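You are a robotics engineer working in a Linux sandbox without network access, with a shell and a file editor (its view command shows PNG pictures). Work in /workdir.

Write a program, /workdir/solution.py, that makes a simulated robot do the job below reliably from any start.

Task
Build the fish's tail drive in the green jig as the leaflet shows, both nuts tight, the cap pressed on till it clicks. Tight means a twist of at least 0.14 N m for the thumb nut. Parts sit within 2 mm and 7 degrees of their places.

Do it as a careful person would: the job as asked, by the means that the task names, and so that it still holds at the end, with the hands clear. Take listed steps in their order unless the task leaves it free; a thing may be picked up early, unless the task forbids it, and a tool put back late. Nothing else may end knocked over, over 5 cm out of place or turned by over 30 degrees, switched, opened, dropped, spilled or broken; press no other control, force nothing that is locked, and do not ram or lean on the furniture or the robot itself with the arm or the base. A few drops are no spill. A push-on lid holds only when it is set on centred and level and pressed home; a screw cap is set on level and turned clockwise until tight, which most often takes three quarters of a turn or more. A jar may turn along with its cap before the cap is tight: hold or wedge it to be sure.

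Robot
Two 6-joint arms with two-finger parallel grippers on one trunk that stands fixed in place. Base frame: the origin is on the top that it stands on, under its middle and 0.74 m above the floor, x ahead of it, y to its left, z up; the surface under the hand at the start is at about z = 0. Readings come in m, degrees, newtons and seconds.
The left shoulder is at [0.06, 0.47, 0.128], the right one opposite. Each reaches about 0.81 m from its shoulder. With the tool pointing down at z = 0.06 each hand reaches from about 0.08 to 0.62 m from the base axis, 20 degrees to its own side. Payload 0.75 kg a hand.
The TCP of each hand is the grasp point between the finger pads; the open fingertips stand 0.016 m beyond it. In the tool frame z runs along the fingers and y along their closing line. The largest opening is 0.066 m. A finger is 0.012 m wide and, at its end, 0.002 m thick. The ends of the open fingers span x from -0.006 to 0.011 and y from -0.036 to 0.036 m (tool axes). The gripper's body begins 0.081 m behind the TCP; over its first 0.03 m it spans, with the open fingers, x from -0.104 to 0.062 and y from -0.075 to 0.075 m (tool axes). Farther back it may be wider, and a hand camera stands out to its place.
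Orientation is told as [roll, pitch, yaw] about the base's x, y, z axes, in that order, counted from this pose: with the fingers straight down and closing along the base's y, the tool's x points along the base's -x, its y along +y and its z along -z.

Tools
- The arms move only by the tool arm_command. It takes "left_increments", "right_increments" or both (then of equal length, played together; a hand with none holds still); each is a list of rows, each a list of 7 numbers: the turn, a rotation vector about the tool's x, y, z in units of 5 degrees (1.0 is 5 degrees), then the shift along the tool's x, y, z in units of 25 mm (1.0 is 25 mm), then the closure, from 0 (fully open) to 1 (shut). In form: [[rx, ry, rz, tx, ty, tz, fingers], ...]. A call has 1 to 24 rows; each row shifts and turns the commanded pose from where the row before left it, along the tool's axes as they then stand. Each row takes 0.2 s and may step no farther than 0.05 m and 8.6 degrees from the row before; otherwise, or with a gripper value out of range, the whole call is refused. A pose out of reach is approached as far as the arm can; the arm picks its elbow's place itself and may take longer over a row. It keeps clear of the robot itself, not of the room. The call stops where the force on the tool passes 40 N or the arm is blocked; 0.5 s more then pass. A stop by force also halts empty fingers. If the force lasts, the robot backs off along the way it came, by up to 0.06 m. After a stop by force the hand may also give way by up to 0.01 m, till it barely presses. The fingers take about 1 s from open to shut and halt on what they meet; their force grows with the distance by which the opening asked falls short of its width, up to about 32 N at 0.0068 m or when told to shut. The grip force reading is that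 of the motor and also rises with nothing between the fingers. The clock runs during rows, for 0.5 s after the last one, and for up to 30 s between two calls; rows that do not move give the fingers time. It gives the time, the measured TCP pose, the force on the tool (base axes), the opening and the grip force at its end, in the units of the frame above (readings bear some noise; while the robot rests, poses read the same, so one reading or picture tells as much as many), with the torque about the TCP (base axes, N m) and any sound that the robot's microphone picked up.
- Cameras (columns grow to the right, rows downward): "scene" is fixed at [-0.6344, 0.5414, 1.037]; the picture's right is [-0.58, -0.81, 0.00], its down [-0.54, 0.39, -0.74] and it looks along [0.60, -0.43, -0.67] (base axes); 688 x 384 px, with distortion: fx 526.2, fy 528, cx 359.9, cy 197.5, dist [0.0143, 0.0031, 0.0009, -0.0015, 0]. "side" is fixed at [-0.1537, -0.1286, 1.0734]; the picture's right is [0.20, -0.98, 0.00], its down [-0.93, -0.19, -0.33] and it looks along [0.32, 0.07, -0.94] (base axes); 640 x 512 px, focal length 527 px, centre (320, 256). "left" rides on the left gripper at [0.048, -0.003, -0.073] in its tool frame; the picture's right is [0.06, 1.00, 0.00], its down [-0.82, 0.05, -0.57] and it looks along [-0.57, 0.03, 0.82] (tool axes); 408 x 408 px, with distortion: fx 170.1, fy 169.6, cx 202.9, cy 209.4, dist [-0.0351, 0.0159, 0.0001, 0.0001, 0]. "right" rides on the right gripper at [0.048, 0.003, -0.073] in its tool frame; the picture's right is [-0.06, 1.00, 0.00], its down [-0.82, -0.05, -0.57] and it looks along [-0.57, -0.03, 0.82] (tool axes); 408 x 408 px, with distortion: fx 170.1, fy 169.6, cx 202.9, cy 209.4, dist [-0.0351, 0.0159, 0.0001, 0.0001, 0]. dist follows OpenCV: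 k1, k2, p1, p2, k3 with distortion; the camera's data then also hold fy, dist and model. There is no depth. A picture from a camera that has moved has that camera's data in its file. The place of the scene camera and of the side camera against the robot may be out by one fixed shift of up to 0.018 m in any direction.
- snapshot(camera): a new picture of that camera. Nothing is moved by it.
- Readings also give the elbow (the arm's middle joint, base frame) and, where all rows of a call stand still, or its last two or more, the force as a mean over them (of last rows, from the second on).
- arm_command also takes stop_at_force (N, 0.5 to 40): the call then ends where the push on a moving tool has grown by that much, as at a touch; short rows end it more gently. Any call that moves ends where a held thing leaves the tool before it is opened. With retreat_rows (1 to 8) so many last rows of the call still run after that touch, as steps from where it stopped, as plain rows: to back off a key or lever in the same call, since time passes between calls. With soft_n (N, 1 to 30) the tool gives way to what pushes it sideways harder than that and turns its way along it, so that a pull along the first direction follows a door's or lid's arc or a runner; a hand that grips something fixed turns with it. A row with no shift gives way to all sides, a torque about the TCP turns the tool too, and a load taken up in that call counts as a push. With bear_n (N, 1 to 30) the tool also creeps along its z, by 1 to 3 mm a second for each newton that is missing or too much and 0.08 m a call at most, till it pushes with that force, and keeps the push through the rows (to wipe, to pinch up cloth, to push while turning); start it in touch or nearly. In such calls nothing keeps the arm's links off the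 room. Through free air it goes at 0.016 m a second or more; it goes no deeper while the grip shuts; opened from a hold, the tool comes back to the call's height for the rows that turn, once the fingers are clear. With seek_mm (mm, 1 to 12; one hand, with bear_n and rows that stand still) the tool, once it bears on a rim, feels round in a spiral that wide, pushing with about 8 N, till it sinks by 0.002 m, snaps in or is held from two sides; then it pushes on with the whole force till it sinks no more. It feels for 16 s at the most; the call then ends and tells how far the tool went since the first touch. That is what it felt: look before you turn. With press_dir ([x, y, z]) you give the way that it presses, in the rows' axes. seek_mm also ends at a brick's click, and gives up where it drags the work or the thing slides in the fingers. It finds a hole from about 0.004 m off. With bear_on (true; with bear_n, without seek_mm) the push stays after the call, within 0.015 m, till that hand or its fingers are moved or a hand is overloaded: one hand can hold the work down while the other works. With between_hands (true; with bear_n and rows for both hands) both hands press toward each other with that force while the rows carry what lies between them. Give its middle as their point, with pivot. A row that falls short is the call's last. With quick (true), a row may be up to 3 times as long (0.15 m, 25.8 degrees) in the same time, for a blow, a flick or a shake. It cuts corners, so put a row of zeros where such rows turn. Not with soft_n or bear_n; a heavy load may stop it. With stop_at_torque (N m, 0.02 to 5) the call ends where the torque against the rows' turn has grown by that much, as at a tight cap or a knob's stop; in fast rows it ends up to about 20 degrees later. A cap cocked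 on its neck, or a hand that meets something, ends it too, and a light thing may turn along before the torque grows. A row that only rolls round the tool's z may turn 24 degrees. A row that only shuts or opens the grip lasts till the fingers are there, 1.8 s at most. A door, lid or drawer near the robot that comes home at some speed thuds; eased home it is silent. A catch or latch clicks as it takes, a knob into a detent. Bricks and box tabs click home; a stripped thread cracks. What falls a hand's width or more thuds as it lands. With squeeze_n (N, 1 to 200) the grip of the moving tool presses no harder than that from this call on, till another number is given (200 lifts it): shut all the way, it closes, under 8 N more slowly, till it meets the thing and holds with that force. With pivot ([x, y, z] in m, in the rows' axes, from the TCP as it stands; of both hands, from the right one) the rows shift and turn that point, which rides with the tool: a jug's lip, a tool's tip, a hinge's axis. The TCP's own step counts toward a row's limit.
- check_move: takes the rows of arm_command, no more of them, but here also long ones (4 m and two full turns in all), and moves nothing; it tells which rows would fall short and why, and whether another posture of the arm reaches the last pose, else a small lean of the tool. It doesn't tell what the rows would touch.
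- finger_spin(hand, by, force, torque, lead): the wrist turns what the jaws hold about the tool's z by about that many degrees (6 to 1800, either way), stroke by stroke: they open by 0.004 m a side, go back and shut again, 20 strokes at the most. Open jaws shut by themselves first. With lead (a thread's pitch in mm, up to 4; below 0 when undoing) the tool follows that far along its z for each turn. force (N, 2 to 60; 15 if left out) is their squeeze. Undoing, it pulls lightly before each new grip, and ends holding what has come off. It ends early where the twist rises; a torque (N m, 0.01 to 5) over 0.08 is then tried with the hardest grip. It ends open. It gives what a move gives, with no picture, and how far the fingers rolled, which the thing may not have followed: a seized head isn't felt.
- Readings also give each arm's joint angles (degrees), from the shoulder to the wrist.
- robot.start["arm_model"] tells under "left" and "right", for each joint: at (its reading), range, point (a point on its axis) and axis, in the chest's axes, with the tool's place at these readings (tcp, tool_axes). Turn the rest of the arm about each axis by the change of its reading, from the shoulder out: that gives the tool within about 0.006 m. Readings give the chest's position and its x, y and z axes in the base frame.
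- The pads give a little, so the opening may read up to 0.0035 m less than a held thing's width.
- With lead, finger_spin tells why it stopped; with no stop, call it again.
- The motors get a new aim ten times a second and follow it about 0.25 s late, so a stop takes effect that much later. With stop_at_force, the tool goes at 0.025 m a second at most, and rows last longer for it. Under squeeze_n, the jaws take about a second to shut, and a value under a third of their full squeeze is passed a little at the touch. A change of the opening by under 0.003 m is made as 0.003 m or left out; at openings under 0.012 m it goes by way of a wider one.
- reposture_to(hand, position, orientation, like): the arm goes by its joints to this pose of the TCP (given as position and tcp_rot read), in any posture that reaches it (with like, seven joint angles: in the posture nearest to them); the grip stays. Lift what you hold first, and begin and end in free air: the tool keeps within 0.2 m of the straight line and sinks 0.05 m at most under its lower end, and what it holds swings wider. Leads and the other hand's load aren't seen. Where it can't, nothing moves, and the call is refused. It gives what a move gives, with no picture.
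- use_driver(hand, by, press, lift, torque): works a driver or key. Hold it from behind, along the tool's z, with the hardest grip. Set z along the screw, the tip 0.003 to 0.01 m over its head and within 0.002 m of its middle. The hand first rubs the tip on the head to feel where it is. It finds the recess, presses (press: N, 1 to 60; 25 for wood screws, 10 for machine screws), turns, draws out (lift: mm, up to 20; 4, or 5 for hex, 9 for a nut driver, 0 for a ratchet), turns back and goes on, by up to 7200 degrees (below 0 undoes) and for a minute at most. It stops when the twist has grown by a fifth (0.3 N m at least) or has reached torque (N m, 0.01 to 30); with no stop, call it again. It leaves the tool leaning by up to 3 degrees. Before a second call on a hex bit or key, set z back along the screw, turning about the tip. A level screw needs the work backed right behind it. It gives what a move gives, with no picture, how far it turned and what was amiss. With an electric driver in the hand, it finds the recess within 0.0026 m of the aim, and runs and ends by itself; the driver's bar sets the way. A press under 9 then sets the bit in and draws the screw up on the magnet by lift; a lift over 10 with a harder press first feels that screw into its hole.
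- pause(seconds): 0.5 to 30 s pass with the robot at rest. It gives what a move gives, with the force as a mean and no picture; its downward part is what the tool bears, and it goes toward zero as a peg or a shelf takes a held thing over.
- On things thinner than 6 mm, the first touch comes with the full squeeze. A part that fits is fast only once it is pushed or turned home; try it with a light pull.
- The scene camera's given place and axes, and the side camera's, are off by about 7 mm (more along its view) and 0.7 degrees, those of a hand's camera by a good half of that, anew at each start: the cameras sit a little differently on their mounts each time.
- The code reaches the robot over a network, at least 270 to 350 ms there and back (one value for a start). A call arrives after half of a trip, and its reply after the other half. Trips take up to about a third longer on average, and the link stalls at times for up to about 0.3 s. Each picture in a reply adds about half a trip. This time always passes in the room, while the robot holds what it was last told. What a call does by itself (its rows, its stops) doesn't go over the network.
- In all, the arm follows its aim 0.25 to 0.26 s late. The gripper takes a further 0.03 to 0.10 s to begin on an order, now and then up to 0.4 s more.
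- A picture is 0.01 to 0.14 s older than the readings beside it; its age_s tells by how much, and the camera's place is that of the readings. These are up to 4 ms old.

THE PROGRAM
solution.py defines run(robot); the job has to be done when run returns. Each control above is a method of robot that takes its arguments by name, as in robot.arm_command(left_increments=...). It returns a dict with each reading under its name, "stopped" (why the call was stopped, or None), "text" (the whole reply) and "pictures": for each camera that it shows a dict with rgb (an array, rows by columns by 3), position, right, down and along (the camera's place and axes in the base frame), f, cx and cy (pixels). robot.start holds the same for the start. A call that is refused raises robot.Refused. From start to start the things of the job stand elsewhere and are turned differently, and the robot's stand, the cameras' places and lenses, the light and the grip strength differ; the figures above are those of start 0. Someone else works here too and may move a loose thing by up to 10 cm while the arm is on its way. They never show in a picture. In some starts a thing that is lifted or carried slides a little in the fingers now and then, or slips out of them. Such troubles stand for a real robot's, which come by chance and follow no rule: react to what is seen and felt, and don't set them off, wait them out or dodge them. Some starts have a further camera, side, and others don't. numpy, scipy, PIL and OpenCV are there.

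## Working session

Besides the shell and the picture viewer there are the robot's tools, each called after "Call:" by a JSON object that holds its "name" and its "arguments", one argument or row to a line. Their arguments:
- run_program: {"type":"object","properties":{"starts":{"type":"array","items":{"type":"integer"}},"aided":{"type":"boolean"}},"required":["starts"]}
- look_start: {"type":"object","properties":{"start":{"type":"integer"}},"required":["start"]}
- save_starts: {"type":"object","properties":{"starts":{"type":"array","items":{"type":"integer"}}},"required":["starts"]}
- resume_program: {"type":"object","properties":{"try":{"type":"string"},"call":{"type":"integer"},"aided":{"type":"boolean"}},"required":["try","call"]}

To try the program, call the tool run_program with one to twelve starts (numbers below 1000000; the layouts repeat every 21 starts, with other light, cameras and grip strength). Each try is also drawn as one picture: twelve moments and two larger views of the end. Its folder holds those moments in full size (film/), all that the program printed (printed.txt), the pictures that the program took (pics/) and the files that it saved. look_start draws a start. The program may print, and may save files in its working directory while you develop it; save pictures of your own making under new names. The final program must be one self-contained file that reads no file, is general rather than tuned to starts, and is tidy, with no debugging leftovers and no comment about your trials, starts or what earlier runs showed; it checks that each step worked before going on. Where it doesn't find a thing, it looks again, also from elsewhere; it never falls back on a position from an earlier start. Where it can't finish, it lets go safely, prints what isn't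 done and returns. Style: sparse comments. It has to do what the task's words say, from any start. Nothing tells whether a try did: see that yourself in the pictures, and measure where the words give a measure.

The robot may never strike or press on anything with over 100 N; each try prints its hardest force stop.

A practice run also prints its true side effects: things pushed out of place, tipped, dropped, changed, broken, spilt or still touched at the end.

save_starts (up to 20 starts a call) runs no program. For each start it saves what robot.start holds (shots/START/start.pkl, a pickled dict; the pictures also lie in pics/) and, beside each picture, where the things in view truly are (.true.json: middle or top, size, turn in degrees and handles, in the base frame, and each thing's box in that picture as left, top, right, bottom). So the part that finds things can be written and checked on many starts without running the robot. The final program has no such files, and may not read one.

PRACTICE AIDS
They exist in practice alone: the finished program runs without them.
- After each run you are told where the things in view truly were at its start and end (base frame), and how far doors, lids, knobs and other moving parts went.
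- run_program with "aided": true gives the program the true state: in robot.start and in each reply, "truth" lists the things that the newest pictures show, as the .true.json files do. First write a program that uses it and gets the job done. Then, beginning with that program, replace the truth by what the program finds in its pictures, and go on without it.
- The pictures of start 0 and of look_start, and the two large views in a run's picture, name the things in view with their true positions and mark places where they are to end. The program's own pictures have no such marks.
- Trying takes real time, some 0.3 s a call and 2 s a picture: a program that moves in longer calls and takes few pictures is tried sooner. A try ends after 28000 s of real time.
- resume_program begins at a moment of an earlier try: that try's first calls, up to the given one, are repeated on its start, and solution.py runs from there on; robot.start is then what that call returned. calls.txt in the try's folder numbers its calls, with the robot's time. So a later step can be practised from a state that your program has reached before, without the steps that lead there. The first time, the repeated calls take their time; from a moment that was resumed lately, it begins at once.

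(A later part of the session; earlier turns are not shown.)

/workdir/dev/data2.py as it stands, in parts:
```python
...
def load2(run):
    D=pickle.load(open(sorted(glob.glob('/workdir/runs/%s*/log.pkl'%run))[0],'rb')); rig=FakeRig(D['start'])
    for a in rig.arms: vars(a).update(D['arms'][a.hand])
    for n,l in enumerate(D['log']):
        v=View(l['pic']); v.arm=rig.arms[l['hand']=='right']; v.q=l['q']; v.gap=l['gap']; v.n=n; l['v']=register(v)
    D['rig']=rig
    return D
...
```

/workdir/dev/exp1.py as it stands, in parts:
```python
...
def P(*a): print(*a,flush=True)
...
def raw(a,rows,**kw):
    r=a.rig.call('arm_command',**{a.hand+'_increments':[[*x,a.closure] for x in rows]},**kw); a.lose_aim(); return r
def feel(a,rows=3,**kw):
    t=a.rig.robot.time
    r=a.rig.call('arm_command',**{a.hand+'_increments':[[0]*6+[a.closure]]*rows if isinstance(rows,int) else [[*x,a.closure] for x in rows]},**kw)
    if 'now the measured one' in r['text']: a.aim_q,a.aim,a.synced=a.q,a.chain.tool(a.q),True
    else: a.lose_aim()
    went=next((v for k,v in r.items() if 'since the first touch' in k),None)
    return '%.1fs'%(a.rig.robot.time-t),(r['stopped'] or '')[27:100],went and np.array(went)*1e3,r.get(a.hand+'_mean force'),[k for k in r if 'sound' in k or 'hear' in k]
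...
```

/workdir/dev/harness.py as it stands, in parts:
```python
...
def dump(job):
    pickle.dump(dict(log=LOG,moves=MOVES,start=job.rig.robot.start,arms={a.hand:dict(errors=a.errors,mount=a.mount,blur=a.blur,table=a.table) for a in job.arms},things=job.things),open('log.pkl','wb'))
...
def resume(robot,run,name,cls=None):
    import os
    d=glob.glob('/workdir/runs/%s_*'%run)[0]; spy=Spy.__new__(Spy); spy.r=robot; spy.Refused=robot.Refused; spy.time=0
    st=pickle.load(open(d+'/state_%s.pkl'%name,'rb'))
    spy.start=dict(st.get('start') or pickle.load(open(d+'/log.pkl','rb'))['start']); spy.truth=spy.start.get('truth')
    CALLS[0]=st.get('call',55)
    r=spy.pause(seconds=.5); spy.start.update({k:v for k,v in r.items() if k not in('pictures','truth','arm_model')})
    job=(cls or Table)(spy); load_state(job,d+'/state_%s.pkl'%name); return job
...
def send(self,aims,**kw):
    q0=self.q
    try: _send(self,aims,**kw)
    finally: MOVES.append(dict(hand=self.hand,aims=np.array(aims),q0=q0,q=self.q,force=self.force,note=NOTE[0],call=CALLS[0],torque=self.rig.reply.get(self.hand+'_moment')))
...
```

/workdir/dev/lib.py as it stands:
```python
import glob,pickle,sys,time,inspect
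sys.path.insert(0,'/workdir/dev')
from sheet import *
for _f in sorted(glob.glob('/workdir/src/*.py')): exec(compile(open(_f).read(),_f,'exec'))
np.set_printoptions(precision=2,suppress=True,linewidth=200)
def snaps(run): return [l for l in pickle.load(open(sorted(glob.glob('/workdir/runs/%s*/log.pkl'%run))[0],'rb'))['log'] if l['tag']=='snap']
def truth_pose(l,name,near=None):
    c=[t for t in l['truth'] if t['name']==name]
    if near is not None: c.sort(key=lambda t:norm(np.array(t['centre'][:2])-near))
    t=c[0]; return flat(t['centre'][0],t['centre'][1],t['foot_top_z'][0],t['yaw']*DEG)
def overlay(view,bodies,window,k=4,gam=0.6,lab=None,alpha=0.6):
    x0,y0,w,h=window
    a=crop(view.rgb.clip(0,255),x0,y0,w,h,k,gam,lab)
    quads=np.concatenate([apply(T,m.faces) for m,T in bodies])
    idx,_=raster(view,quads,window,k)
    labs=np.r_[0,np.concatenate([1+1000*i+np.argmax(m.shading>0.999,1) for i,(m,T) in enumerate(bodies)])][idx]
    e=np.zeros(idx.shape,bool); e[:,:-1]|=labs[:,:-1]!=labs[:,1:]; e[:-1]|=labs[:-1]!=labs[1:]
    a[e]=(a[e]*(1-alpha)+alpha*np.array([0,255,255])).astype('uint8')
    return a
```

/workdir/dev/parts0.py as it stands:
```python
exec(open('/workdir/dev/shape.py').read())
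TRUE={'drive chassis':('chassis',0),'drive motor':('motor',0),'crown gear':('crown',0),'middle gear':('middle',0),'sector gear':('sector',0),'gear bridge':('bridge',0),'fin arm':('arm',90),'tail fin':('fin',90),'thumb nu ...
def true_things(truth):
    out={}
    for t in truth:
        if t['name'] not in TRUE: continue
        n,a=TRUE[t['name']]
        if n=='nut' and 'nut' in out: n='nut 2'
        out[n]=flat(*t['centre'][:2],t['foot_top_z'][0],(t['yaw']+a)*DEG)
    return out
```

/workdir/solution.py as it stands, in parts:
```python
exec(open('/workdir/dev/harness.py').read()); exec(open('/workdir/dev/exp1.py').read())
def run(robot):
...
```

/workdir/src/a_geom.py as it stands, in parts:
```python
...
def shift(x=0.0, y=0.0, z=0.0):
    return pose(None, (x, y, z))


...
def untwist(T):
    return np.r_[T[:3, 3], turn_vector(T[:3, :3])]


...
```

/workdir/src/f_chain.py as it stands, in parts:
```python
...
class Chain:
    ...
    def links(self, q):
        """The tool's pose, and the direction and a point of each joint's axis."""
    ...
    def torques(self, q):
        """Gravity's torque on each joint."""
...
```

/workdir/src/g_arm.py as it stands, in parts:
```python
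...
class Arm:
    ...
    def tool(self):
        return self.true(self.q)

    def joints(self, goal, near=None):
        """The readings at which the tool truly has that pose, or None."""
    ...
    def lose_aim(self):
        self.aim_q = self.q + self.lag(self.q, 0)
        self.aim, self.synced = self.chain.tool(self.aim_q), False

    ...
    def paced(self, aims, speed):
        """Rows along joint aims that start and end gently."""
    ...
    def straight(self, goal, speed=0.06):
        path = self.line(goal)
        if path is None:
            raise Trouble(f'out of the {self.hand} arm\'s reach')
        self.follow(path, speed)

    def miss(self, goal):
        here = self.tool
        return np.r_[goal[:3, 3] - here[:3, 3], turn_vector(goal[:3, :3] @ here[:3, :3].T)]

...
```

```bash
cd /workdir; cat > dev/k1.py <<'EOF'
exec(open('/workdir/dev/data2.py').read())
for run in sys.argv[1:]:
  D=load2(run); print(run)
  for m in D['moves'][:22]:
    a=D['rig'].arms[m['hand']=='right']
    T,ax,pt=a.chain.links(m['q']); J=np.vstack([np.cross(ax,T[:3,3]-pt).T,ax.T])
    e=m['aims'][-1]-m['q']
    print(m['call'],'z %.1f'%(T[2,3]*1e3),'aim-read',(J@e)*U,'e',e/DEG,'F',m['force'])
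EOF
python3 dev/k1.py 021 022 | cut -c1-190; head -c 1500 runs/019_start46/printed.txt | tail -c 700
```

```text
021
95 z 88.1 aim-read [-0.71 -2.7  11.12 -1.2  -0.34 -0.58] e [ 0.19 -1.11 -0.61 -0.    0.47 -0.38] F [ 1.1 -6.3  0.4]
96 z 89.0 aim-read [-1.22 -2.84  9.88 -1.27 -0.33 -0.22] e [ 0.26 -1.05 -0.44  0.01  0.18  0.03] F [ 1.8 -3.7  0.4]
97 z 53.4 aim-read [-1.01 -4.18  9.5  -1.09 -0.3  -0.34] e [ 0.28 -0.85 -0.7  -0.01  0.42 -0.06] F [ 1.  -1.5 -0.9]
99 z 48.7 aim-read [ 0.25 -4.41  9.8  -1.17 -0.32  0.13] e [ 0.12 -0.84 -0.78  0.01  0.42  0.25] F [-0.6  0.  -0.6]
101 z 60.7 aim-read [-0.02  0.8   1.98 -0.1  -0.11  0.06] e [ 0.01 -0.37  0.16 -0.08  0.08  0.11] F [ 1.9 -8.7  0.2]
102 z 97.3 aim-read [-0.41 -0.61  2.33 -0.28 -0.   -0.21] e [ 0.04 -0.23 -0.12  0.08  0.09 -0.2 ] F [ 1.7 -6.5  0.1]
103 z 97.6 aim-read [-0.6  -0.88  1.53 -0.27 -0.01 -0.01] e [ 0.08 -0.13 -0.11  0.06 -0.01  0.05] F [-1.5  4.2 -1.3]
104 z 60.4 aim-read [-0.29 -1.13  2.76 -0.4  -0.06 -0.03] e [ 0.06 -0.29 -0.13  0.05  0.03  0.  ] F [-0.3 -0.3 -1. ]
022
95 z 88.4 aim-read [ 0.28 -3.09 10.81 -1.2  -0.44 -0.18] e [ 0.12 -0.99 -0.72 -0.11  0.43 -0.01] F [-1.9  3.2 -2.2]
96 z 89.5 aim-read [-1.22 -2.83  9.38 -1.06 -0.25 -0.22] e [ 0.24 -0.88 -0.59  0.04  0.39  0.  ] F [ 1.8 -4.   1.1]
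97 z 53.3 aim-read [-0.92 -3.58  9.61 -1.29 -0.29 -0.34] e [ 0.22 -1.06 -0.39  0.06  0.13 -0.15] F [ 1.1 -1.7 -0.4]
99 z 49.0 aim-read [ 0.01 -4.02  9.73 -1.3  -0.26  0.04] e [ 0.1  -0.98 -0.55  0.1   0.21  0.09] F [-1.   1.6 -0.5]
100 z 50.0 aim-read [-0.3  -2.39  8.77 -0.9  -0.29 -0.06] e [ 0.14 -0.94 -0.39 -0.05  0.38  0.1 ] F [-0.1 -3.1 -0.9]
101 z 50.0 aim-read [-0.39 -2.99  8.76 -1.1  -0.28 -0.26] e [ 0.15 -0.96 -0.36  0.02  0.19 -0.12] F [-0.9 -0.2 -0.6]
102 z 47.5 aim-read [-0.6  -2.52  4.77 -0.8  -0.19 -0.18] e [ 0.16 -0.52 -0.2   0.02 -0.1  -0.03] F [-1.1  2.9  3. ]
104 z 35.3 aim-read [-0.3 -0.1 -0.   0.  -0.   0.1] e [ 0.04  0.   -0.01  0.    0.    0.14] F [0.1 0.5 0.7]
105 z 77.4 aim-read [ 0.63 -0.72  1.94 -0.3  -0.2   0.11] e [-0.   -0.2  -0.1  -0.12 -0.04  0.16] F [ 0.5 -0.5 -1.3]
107 z 77.6 aim-read [ 0.73 -0.52  1.74 -0.2  -0.21  0.21] e [-0.01 -0.16 -0.12 -0.16  0.03  0.27] F [-0.3 -1.4 -0.5]
108 z 92.9 aim-read [ 0.13 -1.17  1.96 -0.19 -0.06  0.02] e [ 0.03 -0.05 -0.32 -0.01  0.17  0.06] F [ 0.5 -3.5 -0.9]
110 z 87.2 aim-read [ 1.22  2.5   3.25  0.74 -0.58 -0.09] e [ 0.05 -0.45 -0.19 -0.96  0.24  0.42] F [ 5.1 -1.3 -0.7]
111 z 47.1 aim-read [ 2.21  2.56  2.19  1.   -0.52 -0.04] e [ 0.16 -0.18 -0.31 -1.35  0.19  0.93] F [-2.6  0.7  0. ]
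113 z 29.9 aim-read [ 2.09  2.45  2.82  0.97 -0.74 -0.11] e [ 0.19 -0.44 -0.15 -1.43  0.06  1.02] F [-1.4 -0.7 -1. ]
114 z 22.2 aim-read [ 2.58  2.81  2.5   0.8  -0.57  0.07] e [-0.03 -0.27 -0.29 -1.21  0.17  0.85] F [-2.5  0.7 -0.2]
116 z 22.2 aim-read [ 2.08  2.91  2.5   0.84 -0.48  0.07] e [-0.01 -0.3  -0.25 -1.23  0.26  0.88] F [0.1 0.  0.2]
117 z 22.5 aim-read [ 1.98  2.91  2.2   0.84 -0.48  0.07] e [-0.01 -0.27 -0.21 -1.23  0.19  0.89] F [ 0.  -0.2  0.1]
118 z 45.1 aim-read [ 3.26  2.58  2.65  0.89 -0.91  0.27] e [ 0.09 -0.32 -0.26 -1.33 -0.14  1.17] F [-0.8  0.1 -1.7]
120 z 93.9 aim-read [ 2.27  1.84  3.4   0.74 -0.91  0.16] e [ 0.17 -0.46 -0.24 -1.03 -0.06  0.81] F [ 0.1 -0.2 -2.3]
122 z 174.3 aim-read [ 0.54 -0.74  0.94 -0.27  0.1   0.28] e [-0.14 -0.02 -0.16  0.17 -0.05  0.11] F [-0.2 -2.   0.9]
123 z 99.8 aim-read [ 0.45 -0.2   0.11  0.01  0.02  0.  ] e [-0.07  0.06 -0.1   0.02  0.06 -0.08] F [ 0.3 -2.3  0.1]
124 z 59.1 aim-read [ 1.36 -1.15  0.31  0.07 -0.14  0.16] e [-0.07  0.23 -0.41 -0.16  0.22  0.15] F [-0.1  0.7 -1.2]
pper_force: 0.0
right_joint angles: [-1.2, -30.7, 0.0, 112.8, 3.7, 98.6, 1.5]
right_elbow: [-0.0419, -0.4679, 0.4161]
left joints allow a turn about the
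   after [0.41 1.22 1.01] [0.9 0.1 0.3] 12.0s
 work crown pic 1 shares [0.68 0.55 0.69] tool [ 0.07 -0.33 -1.69 -0.39  0.04  0.02] held [ 0.03 -0.1  -0.23  0.34 -0.47  1.78] chassis [-0.54  0.1   0.3  -0.17  0.06 -0.05]
   lifted [-0.96  3.96 16.61]
 work crown pic 2 shares [0.64 0.71 0.8 ] tool [ 0.37 -0.35 -1.65 -0.41 -0.12 -0.03] held [-0.16 -0.13 -0.1  -0.7   0.6   1.11] chassis [-0.9  -0.81  0.2  -0.31  0.09  0.04]
 hover miss [ 0.51 -0.98 18.82 -1.25  0.03  0.16]
1 above [-0.55  0.87 14.89]
[('stopped', 'stopped in row 3 (left hand): i
```

```bash
cd /workdir; python3 - <<'EOF'
s=open('dev/exp1.py').read()
s=s.replace("""    if 'now the measured one' in r['text']: a.aim_q,a.aim,a.synced=a.q,a.chain.tool(a.q),True
    else: a.lose_aim()
""","    a.lose_aim()\n")
open('dev/exp1.py','w').write(s)
EOF
```

```text
(no output)
```

Call:
{"name": "resume_program", "arguments": {
  "try": "018_start46",
  "call": 93,
  "aided": true
}}

```text
start 46: the program crashed; ended at 331 s after 37 calls; force stops 0; side effects: td motor is still touched; picture: runs/023_start46/film.png
truly, at the start (base frame, m): drive chassis middle [0.125, 0.258, 0.024], turned -125.0 degrees; drive motor middle [0.349, 0.408, 0.008], turned 70.0 degrees; crown gear middle [0.225, 0.255, 0.008], turned 63.0 degrees; middle gear middle [0.216, 0.433, 0.008], turned 66.0 degrees; sector gear middle [0.338, 0.046, 0.017], turned -20.0 degrees; gear bridge middle [0.03, -0.198, 0.015], turned -123.0 degrees; fin arm middle [0.247, -0.109, 0.011], turned 71.0 degrees; tail fin middle [0.19, -0.265, 0.095], turned 29.0 degrees; thumb nut middle [0.254, 0.013, 0.008], turned -12.0 degrees; thumb nut middle [0.33, -0.194, 0.008], turned -132.0 degrees; shaft cap middle [0.068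, -0.343, 0.007], turned 45.0 degrees; leaflet middle [0.494, 0.081, 0.133], turned -95.0 degrees; fin stand middle [0.19, -0.265, 0.012], turned -61.0 degrees; bridge rest middle [0.029, -0.2, 0.006], turned -123.0 degrees
truly, at the end (base frame, m): drive chassis middle [0.166, 0.049, 0.033], turned -90.0 degrees; drive motor middle [0.166, 0.09, 0.029], turned -89.0 degrees; crown gear middle [0.166, 0.062, 0.022], turned 32.0 degrees; middle gear middle [0.216, 0.433, 0.008], turned 66.0 degrees; sector gear middle [0.338, 0.046, 0.017], turned -20.0 degrees; gear bridge middle [0.03, -0.198, 0.015], turned -123.0 degrees; fin arm middle [0.247, -0.109, 0.011], turned 71.0 degrees; tail fin middle [0.19, -0.265, 0.095], turned 29.0 degrees; thumb nut middle [0.254, 0.013, 0.008], turned -12.0 degrees; thumb nut middle [0.33, -0.194, 0.008], turned -132.0 degrees; shaft cap middle [0.068, -0.343, 0.007], turned 45.0 degrees; leaflet middle [0.494, 0.081, 0.133], turned -95.0 degrees; bridge rest middle [0.029, -0.2, 0.006], turned -123.0 degrees; fin stand middle [0.19, -0.265, 0.012], turned -61.0 degrees
 work crown pic 0 shares [0.57 0.65 0.76] tool [ 0.13 -0.33 -1.46 -0.27 -0.05 -0.01] held [-0.3  -0.12 -0.15 -0.14  0.29  0.37] chassis [ 0.14 -0.27  0.07 -0.24  0.07 -0.15]
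 hover miss [ 1.   -1.55 18.34 -0.77  0.04  0.24]
  above [ 0.97  0.45 15.01] [-0.14  0.02 -0.04]
  above [ 1.47  0.44 15.21] [-0.14  0.03  0.06]
  above [ 1.47  0.24 15.41] [-0.14  0.03  0.06]
  entry [ 1.81 -1.01 13.24] [-1.9  7.1  1.6]
  seek ('7.9s', '): it sank and bears again, or is held from two sides; the commanded pose', array([ -1.7,   3. , -11.8]), [0.36, -1.54, 5.72], []) [0.04 1.55 1.1 ]
 placed crown pic 1 share 0.85 off [ -0.07   0.1    0.8   -0.66  -0.73 126.58]
   truth [0.165, 0.063, 0.022] 32.0 0 [0.014, 0.03]
STATE crown call 106 t=260
 loose motor pic 2 share 0.37 moved [-0.87  0.12 -0.44 -0.01 -0.1   0.52]
 at grasp, miss [-0.77 -0.12 -0.49 -0.05  0.23 -0.4 ]
 loose motor pic 3 share 0.33 moved [ 0.38  0.24 -0.41  0.01 -0.06 -0.57]
 miss [-0.88  0.33 -0.9  -0.05  0.23 -0.97]
 closed gap 18.5 force 33.3 tool moved [-0.81  0.48 -0.13  0.11  0.28  0.2 ]
 held motor pic 4 share 0.46 change [ 0.29 -0.01 -0.64 -0.83  0.17  0.89] sd [0.19 0.22 0.33 1.24 0.5  0.27] gap 18.5 0.1386050159703163 in tool [-1.95 -0.01 20.45] tilt 0.8
 work motor pic 5 shares [0.64 0.7  0.69] tool [-0.08  0.02 -1.44 -0.   -0.   -0.04] held [ 0.11  0.02 -0.31  3.3   0.81 -0.62] chassis [-0.63  0.05 -0.32  0.03 -0.05 -0.14]
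 hover miss [-0.1  -1.32 14.93  3.32  1.02 -0.69]
  above [-1.09 -0.73 10.51] [-0.13 -0.04 -0.28]
  above [-0.56 -0.3  10.59] [-0.03  0.06 -0.08]
  entry [-0.13 -2.42  8.6 ] [-0.1 -0.3  5.4]
  seek ('17.5s', '', array([-0.1,  0.5, -1.7]), [-0.89, 0.61, 6.66], []) [-0.02 -1.88  7.04]
Traceback (most recent call last):
  File "solution.py", line 7, in run
    T=hover(job,L); assert insert(job,L,T); release(job,L,T); save_state(job,'motor')
                           ~~~~~~^^^^^^^^^
AssertionError
```

```bash
cd /workdir; cat > solution.py <<'EOF'
exec(open('/workdir/dev/harness.py').read()); exec(open('/workdir/dev/exp1.py').read())
def run(robot):
    job=resume(robot,'018','crown_hover'); L,R=job.arms; a=L
    try:
        g=shift(z=.01)@a.tool; a.straight(g); rng=np.random.default_rng(1)
        def cycle(g,up,n,pre=True):
            q0=a.joints(g,a.q); q1=a.joints(shift(z=up)@g,a.q); d=np.clip((q0-q1)/(.1*DEG),-1,1)
            top=q1+a.lag(q1,-d); a.send(a.paced([top],.05)+[top])
            m1=-a.miss(shift(z=up)@g)*U
            aims=[q1+(q0-q1)*t+a.lag(q0,d) for t in np.linspace(0,1,n)]
            a.send(a.paced(aims[:1],.05)+aims[1:]); return m1,-a.miss(g)*U
        for label,up,n,noise in (('same',.006,4,0),('slow',.006,12,0),('noisy',.006,4,.0005),('tall',.015,8,0)):
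            NOTE[0]=label; E=[]
            for k in range(14):
                E.append(np.r_[cycle(shift(*rng.normal(size=3)*noise)@g,up,n)])
            E=np.array(E); P(label,'top mean',E[:,:3].mean(0),'sd',E[:,:3].std(0),'| low mean',E[:,6:].mean(0),'sd',E[:,6:].std(0)); P('  x',E[:,6]); P('  y',E[:,7]); P('  z',E[:,8])
    finally: dump(job)
EOF
```

```text
(no output)
```

Call:
{"name": "resume_program", "arguments": {
  "try": "018_start46",
  "call": 93,
  "aided": true
}}

```text
start 46: the program ran to its end; ended at 512 s after 114 calls; force stops 0; side effects: td crown is still touched; picture: runs/024_start46/film.png
truly, at the start (base frame, m): drive chassis middle [0.125, 0.258, 0.024], turned -125.0 degrees; drive motor middle [0.349, 0.408, 0.008], turned 70.0 degrees; crown gear middle [0.225, 0.255, 0.008], turned 63.0 degrees; middle gear middle [0.216, 0.433, 0.008], turned 66.0 degrees; sector gear middle [0.338, 0.046, 0.017], turned -20.0 degrees; gear bridge middle [0.03, -0.198, 0.015], turned -123.0 degrees; fin arm middle [0.247, -0.109, 0.011], turned 71.0 degrees; tail fin middle [0.19, -0.265, 0.095], turned 29.0 degrees; thumb nut middle [0.254, 0.013, 0.008], turned -12.0 degrees; thumb nut middle [0.33, -0.194, 0.008], turned -132.0 degrees; shaft cap middle [0.068, -0.343, 0.007], turned 45.0 degrees; leaflet middle [0.494, 0.081, 0.133], turned -95.0 degrees; fin stand middle [0.19, -0.265, 0.012], turned -61.0 degrees; bridge rest middle [0.029, -0.2, 0.006], turned -123.0 degrees
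truly, at the end (base frame, m): drive chassis middle [0.165, 0.049, 0.034], turned -90.0 degrees; crown gear middle [0.163, 0.059, 0.06], turned 41.0 degrees; middle gear middle [0.216, 0.433, 0.008], turned 66.0 degrees; sector gear middle [0.338, 0.046, 0.017], turned -20.0 degrees; gear bridge middle [0.03, -0.198, 0.015], turned -123.0 degrees; fin arm middle [0.247, -0.109, 0.011], turned 71.0 degrees; tail fin middle [0.19, -0.265, 0.095], turned 29.0 degrees; thumb nut middle [0.254, 0.013, 0.008], turned -12.0 degrees; thumb nut middle [0.33, -0.194, 0.008], turned -132.0 degrees; shaft cap middle [0.068, -0.343, 0.007], turned 45.0 degrees; bridge rest middle [0.029, -0.2, 0.006], turned -123.0 degrees; leaflet middle [0.494, 0.081, 0.133], turned -95.0 degrees; fin stand middle [0.19, -0.265, 0.012], turned -61.0 degrees
same top mean [ 0.73  0.16 -1.41] sd [0.3  0.23 0.31] | low mean [ 0.9  -0.26 -0.39 -0.25 -0.11  0.2 ] sd [0.24 0.25 0.36 0.09 0.05 0.13]
  x [0.57 0.58 0.79 0.9  0.68 0.89 1.07 1.48 0.97 1.07 1.07 0.97 0.96 0.56]
  y [-0.15 -0.15 -0.35 -0.65 -0.56  0.35 -0.46 -0.36 -0.16 -0.26 -0.36 -0.36 -0.36  0.14]
  z [-0.58 -0.98 -0.67 -0.77 -0.08 -1.08 -0.21 -0.09 -0.2  -0.1  -0.31 -0.2   0.2  -0.39]
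slow top mean [-0.14 -0.15  2.6 ] sd [0.37 0.35 2.16] | low mean [-0.14 -0.37  4.01 -0.06 -0.16  0.32] sd [0.39 0.4  2.33 0.17 0.07 0.17]
  x [ 0.65  0.35 -0.28  0.24 -0.06  0.13 -0.08  0.03 -0.09 -0.48 -0.51 -0.51 -0.71 -0.7 ]
  y [-0.07 -0.27  0.82 -0.48 -0.48 -0.59 -0.18 -0.29 -0.29 -0.69 -0.4  -0.61 -0.61 -1.01]
  z [0.28 1.4  0.14 2.7  3.5  3.69 2.76 4.49 4.98 4.98 5.25 6.97 7.28 7.69]
noisy top mean [-1.26 -0.57  7.32] sd [0.58 0.43 0.42] | low mean [-1.25 -0.7   8.16 -0.02 -0.37  0.25] sd [0.56 0.3  0.22 0.07 0.06 0.17]
  x [-0.56 -0.62 -1.16 -0.69 -0.65 -0.8  -0.77 -1.43 -2.22 -1.52 -1.36 -1.78 -1.9  -2.06]
  y [-0.55 -0.73 -0.84 -1.04 -0.42 -1.19 -0.85 -0.47 -0.96 -0.12 -1.01 -0.3  -0.54 -0.78]
  z [8.18 7.94 7.82 8.08 8.09 8.02 8.35 8.32 8.59 8.34 7.92 8.22 7.89 8.47]
tall top mean [-2.57 -0.82  9.46] sd [0.39 0.31 0.8 ] | low mean [-2.83 -0.89 10.31  0.05 -0.56 -0.07] sd [0.33 0.34 1.1  0.1  0.06 0.2 ]
  x [-2.06 -2.48 -2.59 -2.68 -3.   -2.59 -2.6  -3.   -2.9  -3.1  -3.11 -3.1  -3.1  -3.31]
  y [-0.51 -0.91 -0.51 -0.51 -0.52 -0.91 -1.12 -0.82 -0.92 -0.63 -0.83 -1.43 -1.33 -1.54]
  z [ 8.25  9.16  9.16  9.16  9.93  9.75  9.73 10.85 10.95 11.14 11.33 11.24 11.84 11.82]
```

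```bash
cd /workdir; cat > dev/k2.py <<'EOF'
exec(open('/workdir/dev/data2.py').read())
D=load2(sys.argv[1]); a=D['rig'].arms[0]; M=D['moves'][1:]
E=[];Tq=[];Q=[]
for m in M:
    T,ax,pt=a.chain.links(m['q']); J=np.vstack([np.cross(ax,T[:3,3]-pt).T,ax.T])
    Tq.append(-J.T@np.r_[m['force'],m['torque']]); E.append((m['aims'][-1]-m['q'])/DEG); Q.append(m['q']/DEG)
E=np.array(E);Tq=np.array(Tq);Q=np.array(Q)
print('lag',a.lag(M[0]['q'],0)/DEG,(a.lag(M[0]['q'],1)-a.lag(M[0]['q'],0))/DEG,a.chain.torques(M[0]['q']))
for i in list(range(0,8))+list(range(40,48))+list(range(100,106)): print(i,'e',E[i],'tau',Tq[i],'q',Q[i]-Q[1])
print('up',Tq[0::2].mean(0),Tq[0::2].std(0)); print('dn',Tq[1::2].mean(0),Tq[1::2].std(0))
print('K',(Tq[0::2].mean(0)-Tq[1::2].mean(0))/(E[0::2].mean(0)-E[1::2].mean(0))/DEG)
EOF
python3 dev/k2.py 024 | cut -c1-190
```

```text
lag [ 0.   -0.93 -0.45  0.    0.    0.  ] [0.14 0.67 0.42 0.18 0.22 0.25] [ 0.    6.46  3.33 -0.   -0.    0.  ]
0 e [ 0.02 -1.71 -0.99 -0.06  0.46 -0.14] tau [ 0.2  -2.   -0.98  0.15  0.39  0.02] q [ 0.02 -0.27 -0.68  0.09  1.3   0.18]
1 e [ 0.03 -0.16 -0.32  0.1   0.32 -0.14] tau [0.11 1.36 1.46 0.18 0.27 0.06] q [0. 0. 0. 0. 0. 0.]
2 e [ 0.07 -1.87 -0.78 -0.08  0.19 -0.08] tau [-0.   -1.84 -0.52  0.04  0.47  0.04] q [-0.03 -0.11 -0.89  0.12  1.57  0.12]
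3 e [ 0.08 -0.21 -0.32 -0.01  0.34 -0.15] tau [-0.17  1.58  1.26  0.02  0.01  0.03] q [-0.04  0.05  0.    0.1  -0.02  0.01]
4 e [ 0.12 -1.8  -0.8  -0.08  0.14  0.07] tau [ 0.03 -2.38 -1.36  0.    0.29 -0.02] q [-0.08 -0.18 -0.87  0.12  1.62 -0.03]
5 e [ 0.11 -0.18 -0.32 -0.05  0.39  0.01] tau [-0.28  1.81  1.69 -0.05  0.19  0.03] q [-0.08  0.02 -0.    0.14 -0.07 -0.14]
6 e [ 0.1  -1.83 -0.89 -0.08  0.25  0.04] tau [ 0.14 -2.77 -1.58  0.06  0.29 -0.01] q [-0.06 -0.15 -0.77  0.12  1.5  -0.01]
7 e [ 0.12 -0.24 -0.24 -0.05  0.38 -0.09] tau [-0.08  1.45  1.46  0.04  0.21  0.01] q [-0.08  0.08 -0.08  0.14 -0.06 -0.05]
40 e [-0.08 -1.47 -0.58  0.16 -0.44 -0.34] tau [ 0.37 -1.89 -0.98  0.21  0.35  0.  ] q [ 0.12 -0.51 -1.09 -0.13  2.19  0.38]
41 e [-0.11 -0.08  0.27  0.25 -0.73 -0.55] tau [-0.01  1.29  0.67  0.11 -0.27  0.04] q [ 0.14 -0.08 -0.59 -0.15  1.05  0.41]
42 e [-0.06 -1.67 -0.07  0.09 -0.88 -0.38] tau [ 0.06 -2.01 -1.08  0.05  0.31  0.02] q [ 0.09 -0.31 -1.6  -0.06  2.64  0.42]
43 e [-0.07  0.15  0.27  0.18 -0.77 -0.68] tau [0.35 1.38 1.36 0.25 0.17 0.04] q [ 0.1  -0.31 -0.6  -0.08  1.09  0.54]
44 e [-0.14 -1.59 -0.21  0.2  -0.79 -0.51] tau [ 0.36 -2.4  -1.29  0.24  0.32  0.04] q [ 0.18 -0.39 -1.45 -0.16  2.54  0.55]
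45 e [-0.12  0.22  0.28  0.28 -0.81 -0.78] tau [-0.25  1.13  1.18 -0.    0.16  0.04] q [ 0.16 -0.38 -0.6  -0.18  1.13  0.64]
46 e [-0.14 -1.54 -0.11  0.2  -0.94 -0.61] tau [ 0.15 -2.23 -1.14  0.08  0.38  0.03] q [ 0.18 -0.45 -1.56 -0.16  2.7   0.65]
47 e [-0.15  0.15  0.38  0.18 -0.88 -0.76] tau [ 0.3   1.38  1.32  0.15  0.14 -0.02] q [ 0.18 -0.31 -0.71 -0.08  1.2   0.62]
100 e [-0.67 -1.17  0.63  0.62 -2.1  -0.95] tau [-0.19 -2.25 -1.14 -0.15  0.4  -0.  ] q [ 0.7  -1.51 -3.09 -0.64  5.35  1.15]
101 e [-0.69  0.73  0.74  0.77 -1.75 -1.05] tau [-0.18  1.34  1.29  0.02  0.12  0.02] q [ 0.73 -0.89 -1.06 -0.63  2.07  0.8 ]
102 e [-0.68 -1.23  0.58  0.62 -1.99 -0.97] tau [-0.11 -2.25 -1.11 -0.08  0.35 -0.02] q [ 0.72 -1.45 -3.04 -0.64  5.24  1.17]
103 e [-0.68  0.73  0.79  0.7  -1.92 -0.91] tau [-0.29  1.89  1.52 -0.07  0.05  0.01] q [ 0.71 -0.89 -1.11 -0.57  2.24  0.66]
104 e [-0.66 -1.11  0.52  0.52 -2.08 -0.81] tau [-0.15 -1.79 -0.73 -0.11  0.46 -0.  ] q [ 0.69 -1.57 -2.98 -0.54  5.34  1.01]
105 e [-0.7   0.66  0.94  0.74 -2.09 -0.94] tau [-0.01  1.33  1.11  0.02  0.01  0.01] q [ 0.74 -0.82 -1.26 -0.6   2.41  0.69]
up [ 0.03 -2.19 -1.1   0.03  0.37  0.01] [0.21 0.28 0.38 0.11 0.13 0.02]
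dn [-0.03  1.41  1.24  0.07  0.08  0.02] [0.22 0.32 0.49 0.1  0.2  0.02]
K [ 180.43  122.21  264.89   29.8  -860.61   -8.32]
```

```bash
cd /workdir; cat > solution.py <<'EOF'
exec(open('/workdir/dev/harness.py').read()); exec(open('/workdir/dev/exp1.py').read())
def run(robot):
    job=resume(robot,'018','crown_hover'); L,R=job.arms; a=L
    try:
        a.straight(shift(z=.08)@a.tool)
        def go(label,rows):
            T=a.read; raw(a,rows); P(label,'asked',np.sum(rows,0)[[3,4,5]]*25,np.sum(rows,0)[:3]*5,'got',untwist(inv(T)@a.read)*U)
        z=lambda v:[0,0,0,0,0,v]
        go('pre',[z(.2)]*3)
        go('.0049',[z(.0049)]*24); go('.0049',[z(.0049)]*24)
        go('.0151',[z(.0151)]*24); go('.0249',[z(.0249)]*12); go('.0251',[z(.0251)]*12); go('.0449',[z(.0449)]*8);go('.0451',[z(.0451)]*8)
        for k in range(4): go('one .02',[z(.02)])
        for k in range(4): go('one .03',[z(.03)]*1+[z(0)])
        y=lambda v:[0,0,0,0,v,0]
        go('pre',[y(.1)]*2); go('y .0049',[y(.0049)]*24); go('y .0151',[y(.0151)]*24); go('y .0249',[y(.0249)]*24)
        for k in range(4): go('one y .02',[y(.02)])
        r=lambda v:[0,0,v,0,0,0]
        go('pre',[r(.2)]*2); go('r .0049',[r(.0049)]*24); go('r .0049',[r(.0049)]*24); go('r .0151',[r(.0151)]*24); go('r .0249',[r(.0249)]*24)
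    finally: dump(job)
EOF
```

```text
(no output)
```

Call:
{"name": "resume_program", "arguments": {
  "try": "018_start46",
  "call": 93,
  "aided": true
}}

```text
start 46: the program ran to its end; ended at 321 s after 31 calls; force stops 0; side effects: td crown is still touched; picture: runs/025_start46/film.png
truly, at the start (base frame, m): drive chassis middle [0.125, 0.258, 0.024], turned -125.0 degrees; drive motor middle [0.349, 0.408, 0.008], turned 70.0 degrees; crown gear middle [0.225, 0.255, 0.008], turned 63.0 degrees; middle gear middle [0.216, 0.433, 0.008], turned 66.0 degrees; sector gear middle [0.338, 0.046, 0.017], turned -20.0 degrees; gear bridge middle [0.03, -0.198, 0.015], turned -123.0 degrees; fin arm middle [0.247, -0.109, 0.011], turned 71.0 degrees; tail fin middle [0.19, -0.265, 0.095], turned 29.0 degrees; thumb nut middle [0.254, 0.013, 0.008], turned -12.0 degrees; thumb nut middle [0.33, -0.194, 0.008], turned -132.0 degrees; shaft cap middle [0.068, -0.343, 0.007], turned 45.0 degrees; leaflet middle [0.494, 0.081, 0.133], turned -95.0 degrees; fin stand middle [0.19, -0.265, 0.012], turned -61.0 degrees; bridge rest middle [0.029, -0.2, 0.006], turned -123.0 degrees
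truly, at the end (base frame, m): drive chassis middle [0.165, 0.049, 0.034], turned -90.0 degrees; drive motor middle [0.349, 0.408, 0.008], turned 70.0 degrees; crown gear middle [0.202, 0.058, 0.054], turned 25.0 degrees; middle gear middle [0.216, 0.433, 0.008], turned 66.0 degrees; sector gear middle [0.338, 0.046, 0.017], turned -20.0 degrees; gear bridge middle [0.03, -0.198, 0.015], turned -123.0 degrees; fin arm middle [0.247, -0.109, 0.011], turned 71.0 degrees; tail fin middle [0.19, -0.265, 0.095], turned 29.0 degrees; thumb nut middle [0.254, 0.013, 0.008], turned -12.0 degrees; thumb nut middle [0.33, -0.194, 0.008], turned -132.0 degrees; shaft cap middle [0.068, -0.343, 0.007], turned 45.0 degrees; leaflet middle [0.494, 0.081, 0.133], turned -95.0 degrees; bridge rest middle [0.029, -0.2, 0.006], turned -123.0 degrees; fin stand middle [0.19, -0.265, 0.012], turned -61.0 degrees
pre asked [ 0.  0. 15.] [0. 0. 0.] got [-0.48 -0.03  8.6  -0.3  -0.8   0.  ]
.0049 asked [0.   0.   2.94] [0. 0. 0.] got [ 0.46  0.17  2.39  0.   -0.1  -0.  ]
.0049 asked [0.   0.   2.94] [0. 0. 0.] got [-0.06  0.    1.9  -0.1  -0.   -0.  ]
.0151 asked [0.   0.   9.06] [0. 0. 0.] got [-0.32  0.2   8.71 -0.   -0.1  -0.  ]
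.0249 asked [0.   0.   7.47] [0. 0. 0.] got [ 0.34 -0.24  7.29  0.    0.1   0.  ]
.0251 asked [0.   0.   7.53] [0. 0. 0.] got [-0.84  0.35  7.32 -0.   -0.1  -0.  ]
.0449 asked [0.   0.   8.98] [0. 0. 0.] got [ 0.09 -0.02  9.2   0.    0.    0.  ]
.0451 asked [0.   0.   9.02] [0. 0. 0.] got [ 0.08 -0.02  8.7   0.    0.    0.  ]
one .02 asked [0.  0.  0.5] [0. 0. 0.] got [ 0.11 -0.01  0.3   0.    0.    0.  ]
one .02 asked [0.  0.  0.5] [0. 0. 0.] got [ 0.41 -0.03  0.69  0.    0.    0.  ]
one .02 asked [0.  0.  0.5] [0. 0. 0.] got [-0.09  0.01  0.4   0.    0.    0.  ]
one .02 asked [0.  0.  0.5] [0. 0. 0.] got [ 0.1  -0.11  0.4   0.    0.    0.  ]
one .03 asked [0.   0.   0.75] [0. 0. 0.] got [ 0.01 -0.    0.4   0.    0.    0.  ]
one .03 asked [0.   0.   0.75] [0. 0. 0.] got [-0.37  0.02  1.21  0.    0.    0.  ]
one .03 asked [0.   0.   0.75] [0. 0. 0.] got [ 0.21 -0.02  0.4   0.    0.    0.  ]
one .03 asked [0.   0.   0.75] [0. 0. 0.] got [-0.18 -0.09  1.1   0.    0.    0.  ]
pre asked [0. 5. 0.] [0. 0. 0.] got [1.17 3.12 1.99 0.1  0.2  0.  ]
y .0049 asked [0.   2.94 0.  ] [0. 0. 0.] got [1.2  2.32 1.68 0.1  0.3  0.1 ]
y .0151 asked [0.   9.06 0.  ] [0. 0. 0.] got [1.   9.35 0.69 0.   0.2  0.  ]
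y .0249 asked [ 0.   14.94  0.  ] [0. 0. 0.] got [-0.16 14.35 -0.8  -0.   -0.1  -0.  ]
one y .02 asked [0.  0.5 0. ] [0. 0. 0.] got [-0.17  0.31  0.4   0.1  -0.   -0.  ]
one y .02 asked [0.  0.5 0. ] [0. 0. 0.] got [ 0.07  0.9   0.1  -0.1   0.    0.  ]
one y .02 asked [0.  0.5 0. ] [0. 0. 0.] got [-0.09  0.11 -0.1   0.    0.    0.  ]
one y .02 asked [0.  0.5 0. ] [0. 0. 0.] got [-0.06  0.51 -0.1   0.    0.    0.  ]
pre asked [0. 0. 0.] [0. 0. 2.] got [-0.19  0.11  0.2   0.02  0.    1.9 ]
r .0049 asked [0. 0. 0.] [0.   0.   0.59] got [ 0.12  0.19 -0.3   0.21  0.3   0.7 ]
r .0049 asked [0. 0. 0.] [0.   0.   0.59] got [-0.35  0.44  0.1   0.   -0.1   0.4 ]
r .0151 asked [0. 0. 0.] [0.   0.   1.81] got [-0.37  0.25  0.1  -0.09  0.    1.6 ]
r .0249 asked [0. 0. 0.] [0.   0.   2.99] got [-0.53  0.49  0.4  -0.08 -0.2   2.7 ]
```

```bash
cd /workdir; ls; wc -l src/*.py dev/*.py; cat solution.py; ls runs | tail -5
```

```text
dev
pics
runs
shots
solution.py
src
start0
tab.py
v
    83 src/a_geom.py
   107 src/b_mesh.py
   171 src/c_parts.py
   245 src/d_fit.py
   136 src/e_search.py
    76 src/f_chain.py
   197 src/g_arm.py
   190 src/h_sight.py
   137 src/i_space.py
   102 src/j_survey.py
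    18 dev/an1.py
    12 dev/an2.py
    16 dev/an3.py
    17 dev/c1.py
    40 dev/c2.py
     9 dev/crops.py
    46 dev/data.py
    29 dev/data2.py
   109 dev/exp1.py
    15 dev/f2.py
    12 dev/f3.py
     8 dev/f_chassis.py
    11 dev/f_jig.py
    16 dev/f_small.py
    12 dev/g1.py
    53 dev/harness.py
     8 dev/k1.py
    11 dev/k2.py
    31 dev/kin.py
    19 dev/lib.py
    96 dev/models0.py
    17 dev/p1.py
     9 dev/p2.py
    17 dev/p3.py
     8 dev/p4.py
    25 dev/p5.py
    26 dev/p6.py
     4 dev/p7.py
    10 dev/parts0.py
    14 dev/plot.py
    54 dev/shape.py
    18 dev/sheet.py
    11 dev/t1.py
    13 dev/t10.py
     7 dev/t11.py
    11 dev/t2.py
     4 dev/t3.py
    31 dev/t4.py
    22 dev/t5.py
    14 dev/t6.py
    27 dev/t7.py
    13 dev/t8.py
    18 dev/t9.py
    34 dev/x0.py
  2439 total
exec(open('/workdir/dev/harness.py').read()); exec(open('/workdir/dev/exp1.py').read())
def run(robot):
    job=resume(robot,'018','crown_hover'); L,R=job.arms; a=L
    try:
        a.straight(shift(z=.08)@a.tool)
        def go(label,rows):
            T=a.read; raw(a,rows); P(label,'asked',np.sum(rows,0)[[3,4,5]]*25,np.sum(rows,0)[:3]*5,'got',untwist(inv(T)@a.read)*U)
        z=lambda v:[0,0,0,0,0,v]
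        go('pre',[z(.2)]*3)
        go('.0049',[z(.0049)]*24); go('.0049',[z(.0049)]*24)
        go('.0151',[z(.0151)]*24); go('.0249',[z(.0249)]*12); go('.0251',[z(.0251)]*12); go('.0449',[z(.0449)]*8);go('.0451',[z(.0451)]*8)
        for k in range(4): go('one .02',[z(.02)])
        for k in range(4): go('one .03',[z(.03)]*1+[z(0)])
        y=lambda v:[0,0,0,0,v,0]
        go('pre',[y(.1)]*2); go('y .0049',[y(.0049)]*24); go('y .0151',[y(.0151)]*24); go('y .0249',[y(.0249)]*24)
        for k in range(4): go('one y .02',[y(.02)])
        r=lambda v:[0,0,v,0,0,0]
        go('pre',[r(.2)]*2); go('r .0049',[r(.0049)]*24); go('r .0049',[r(.0049)]*24); go('r .0151',[r(.0151)]*24); go('r .0249',[r(.0249)]*24)
    finally: dump(job)
021_start46
022_start46
023_start46
024_start46
025_start46
```

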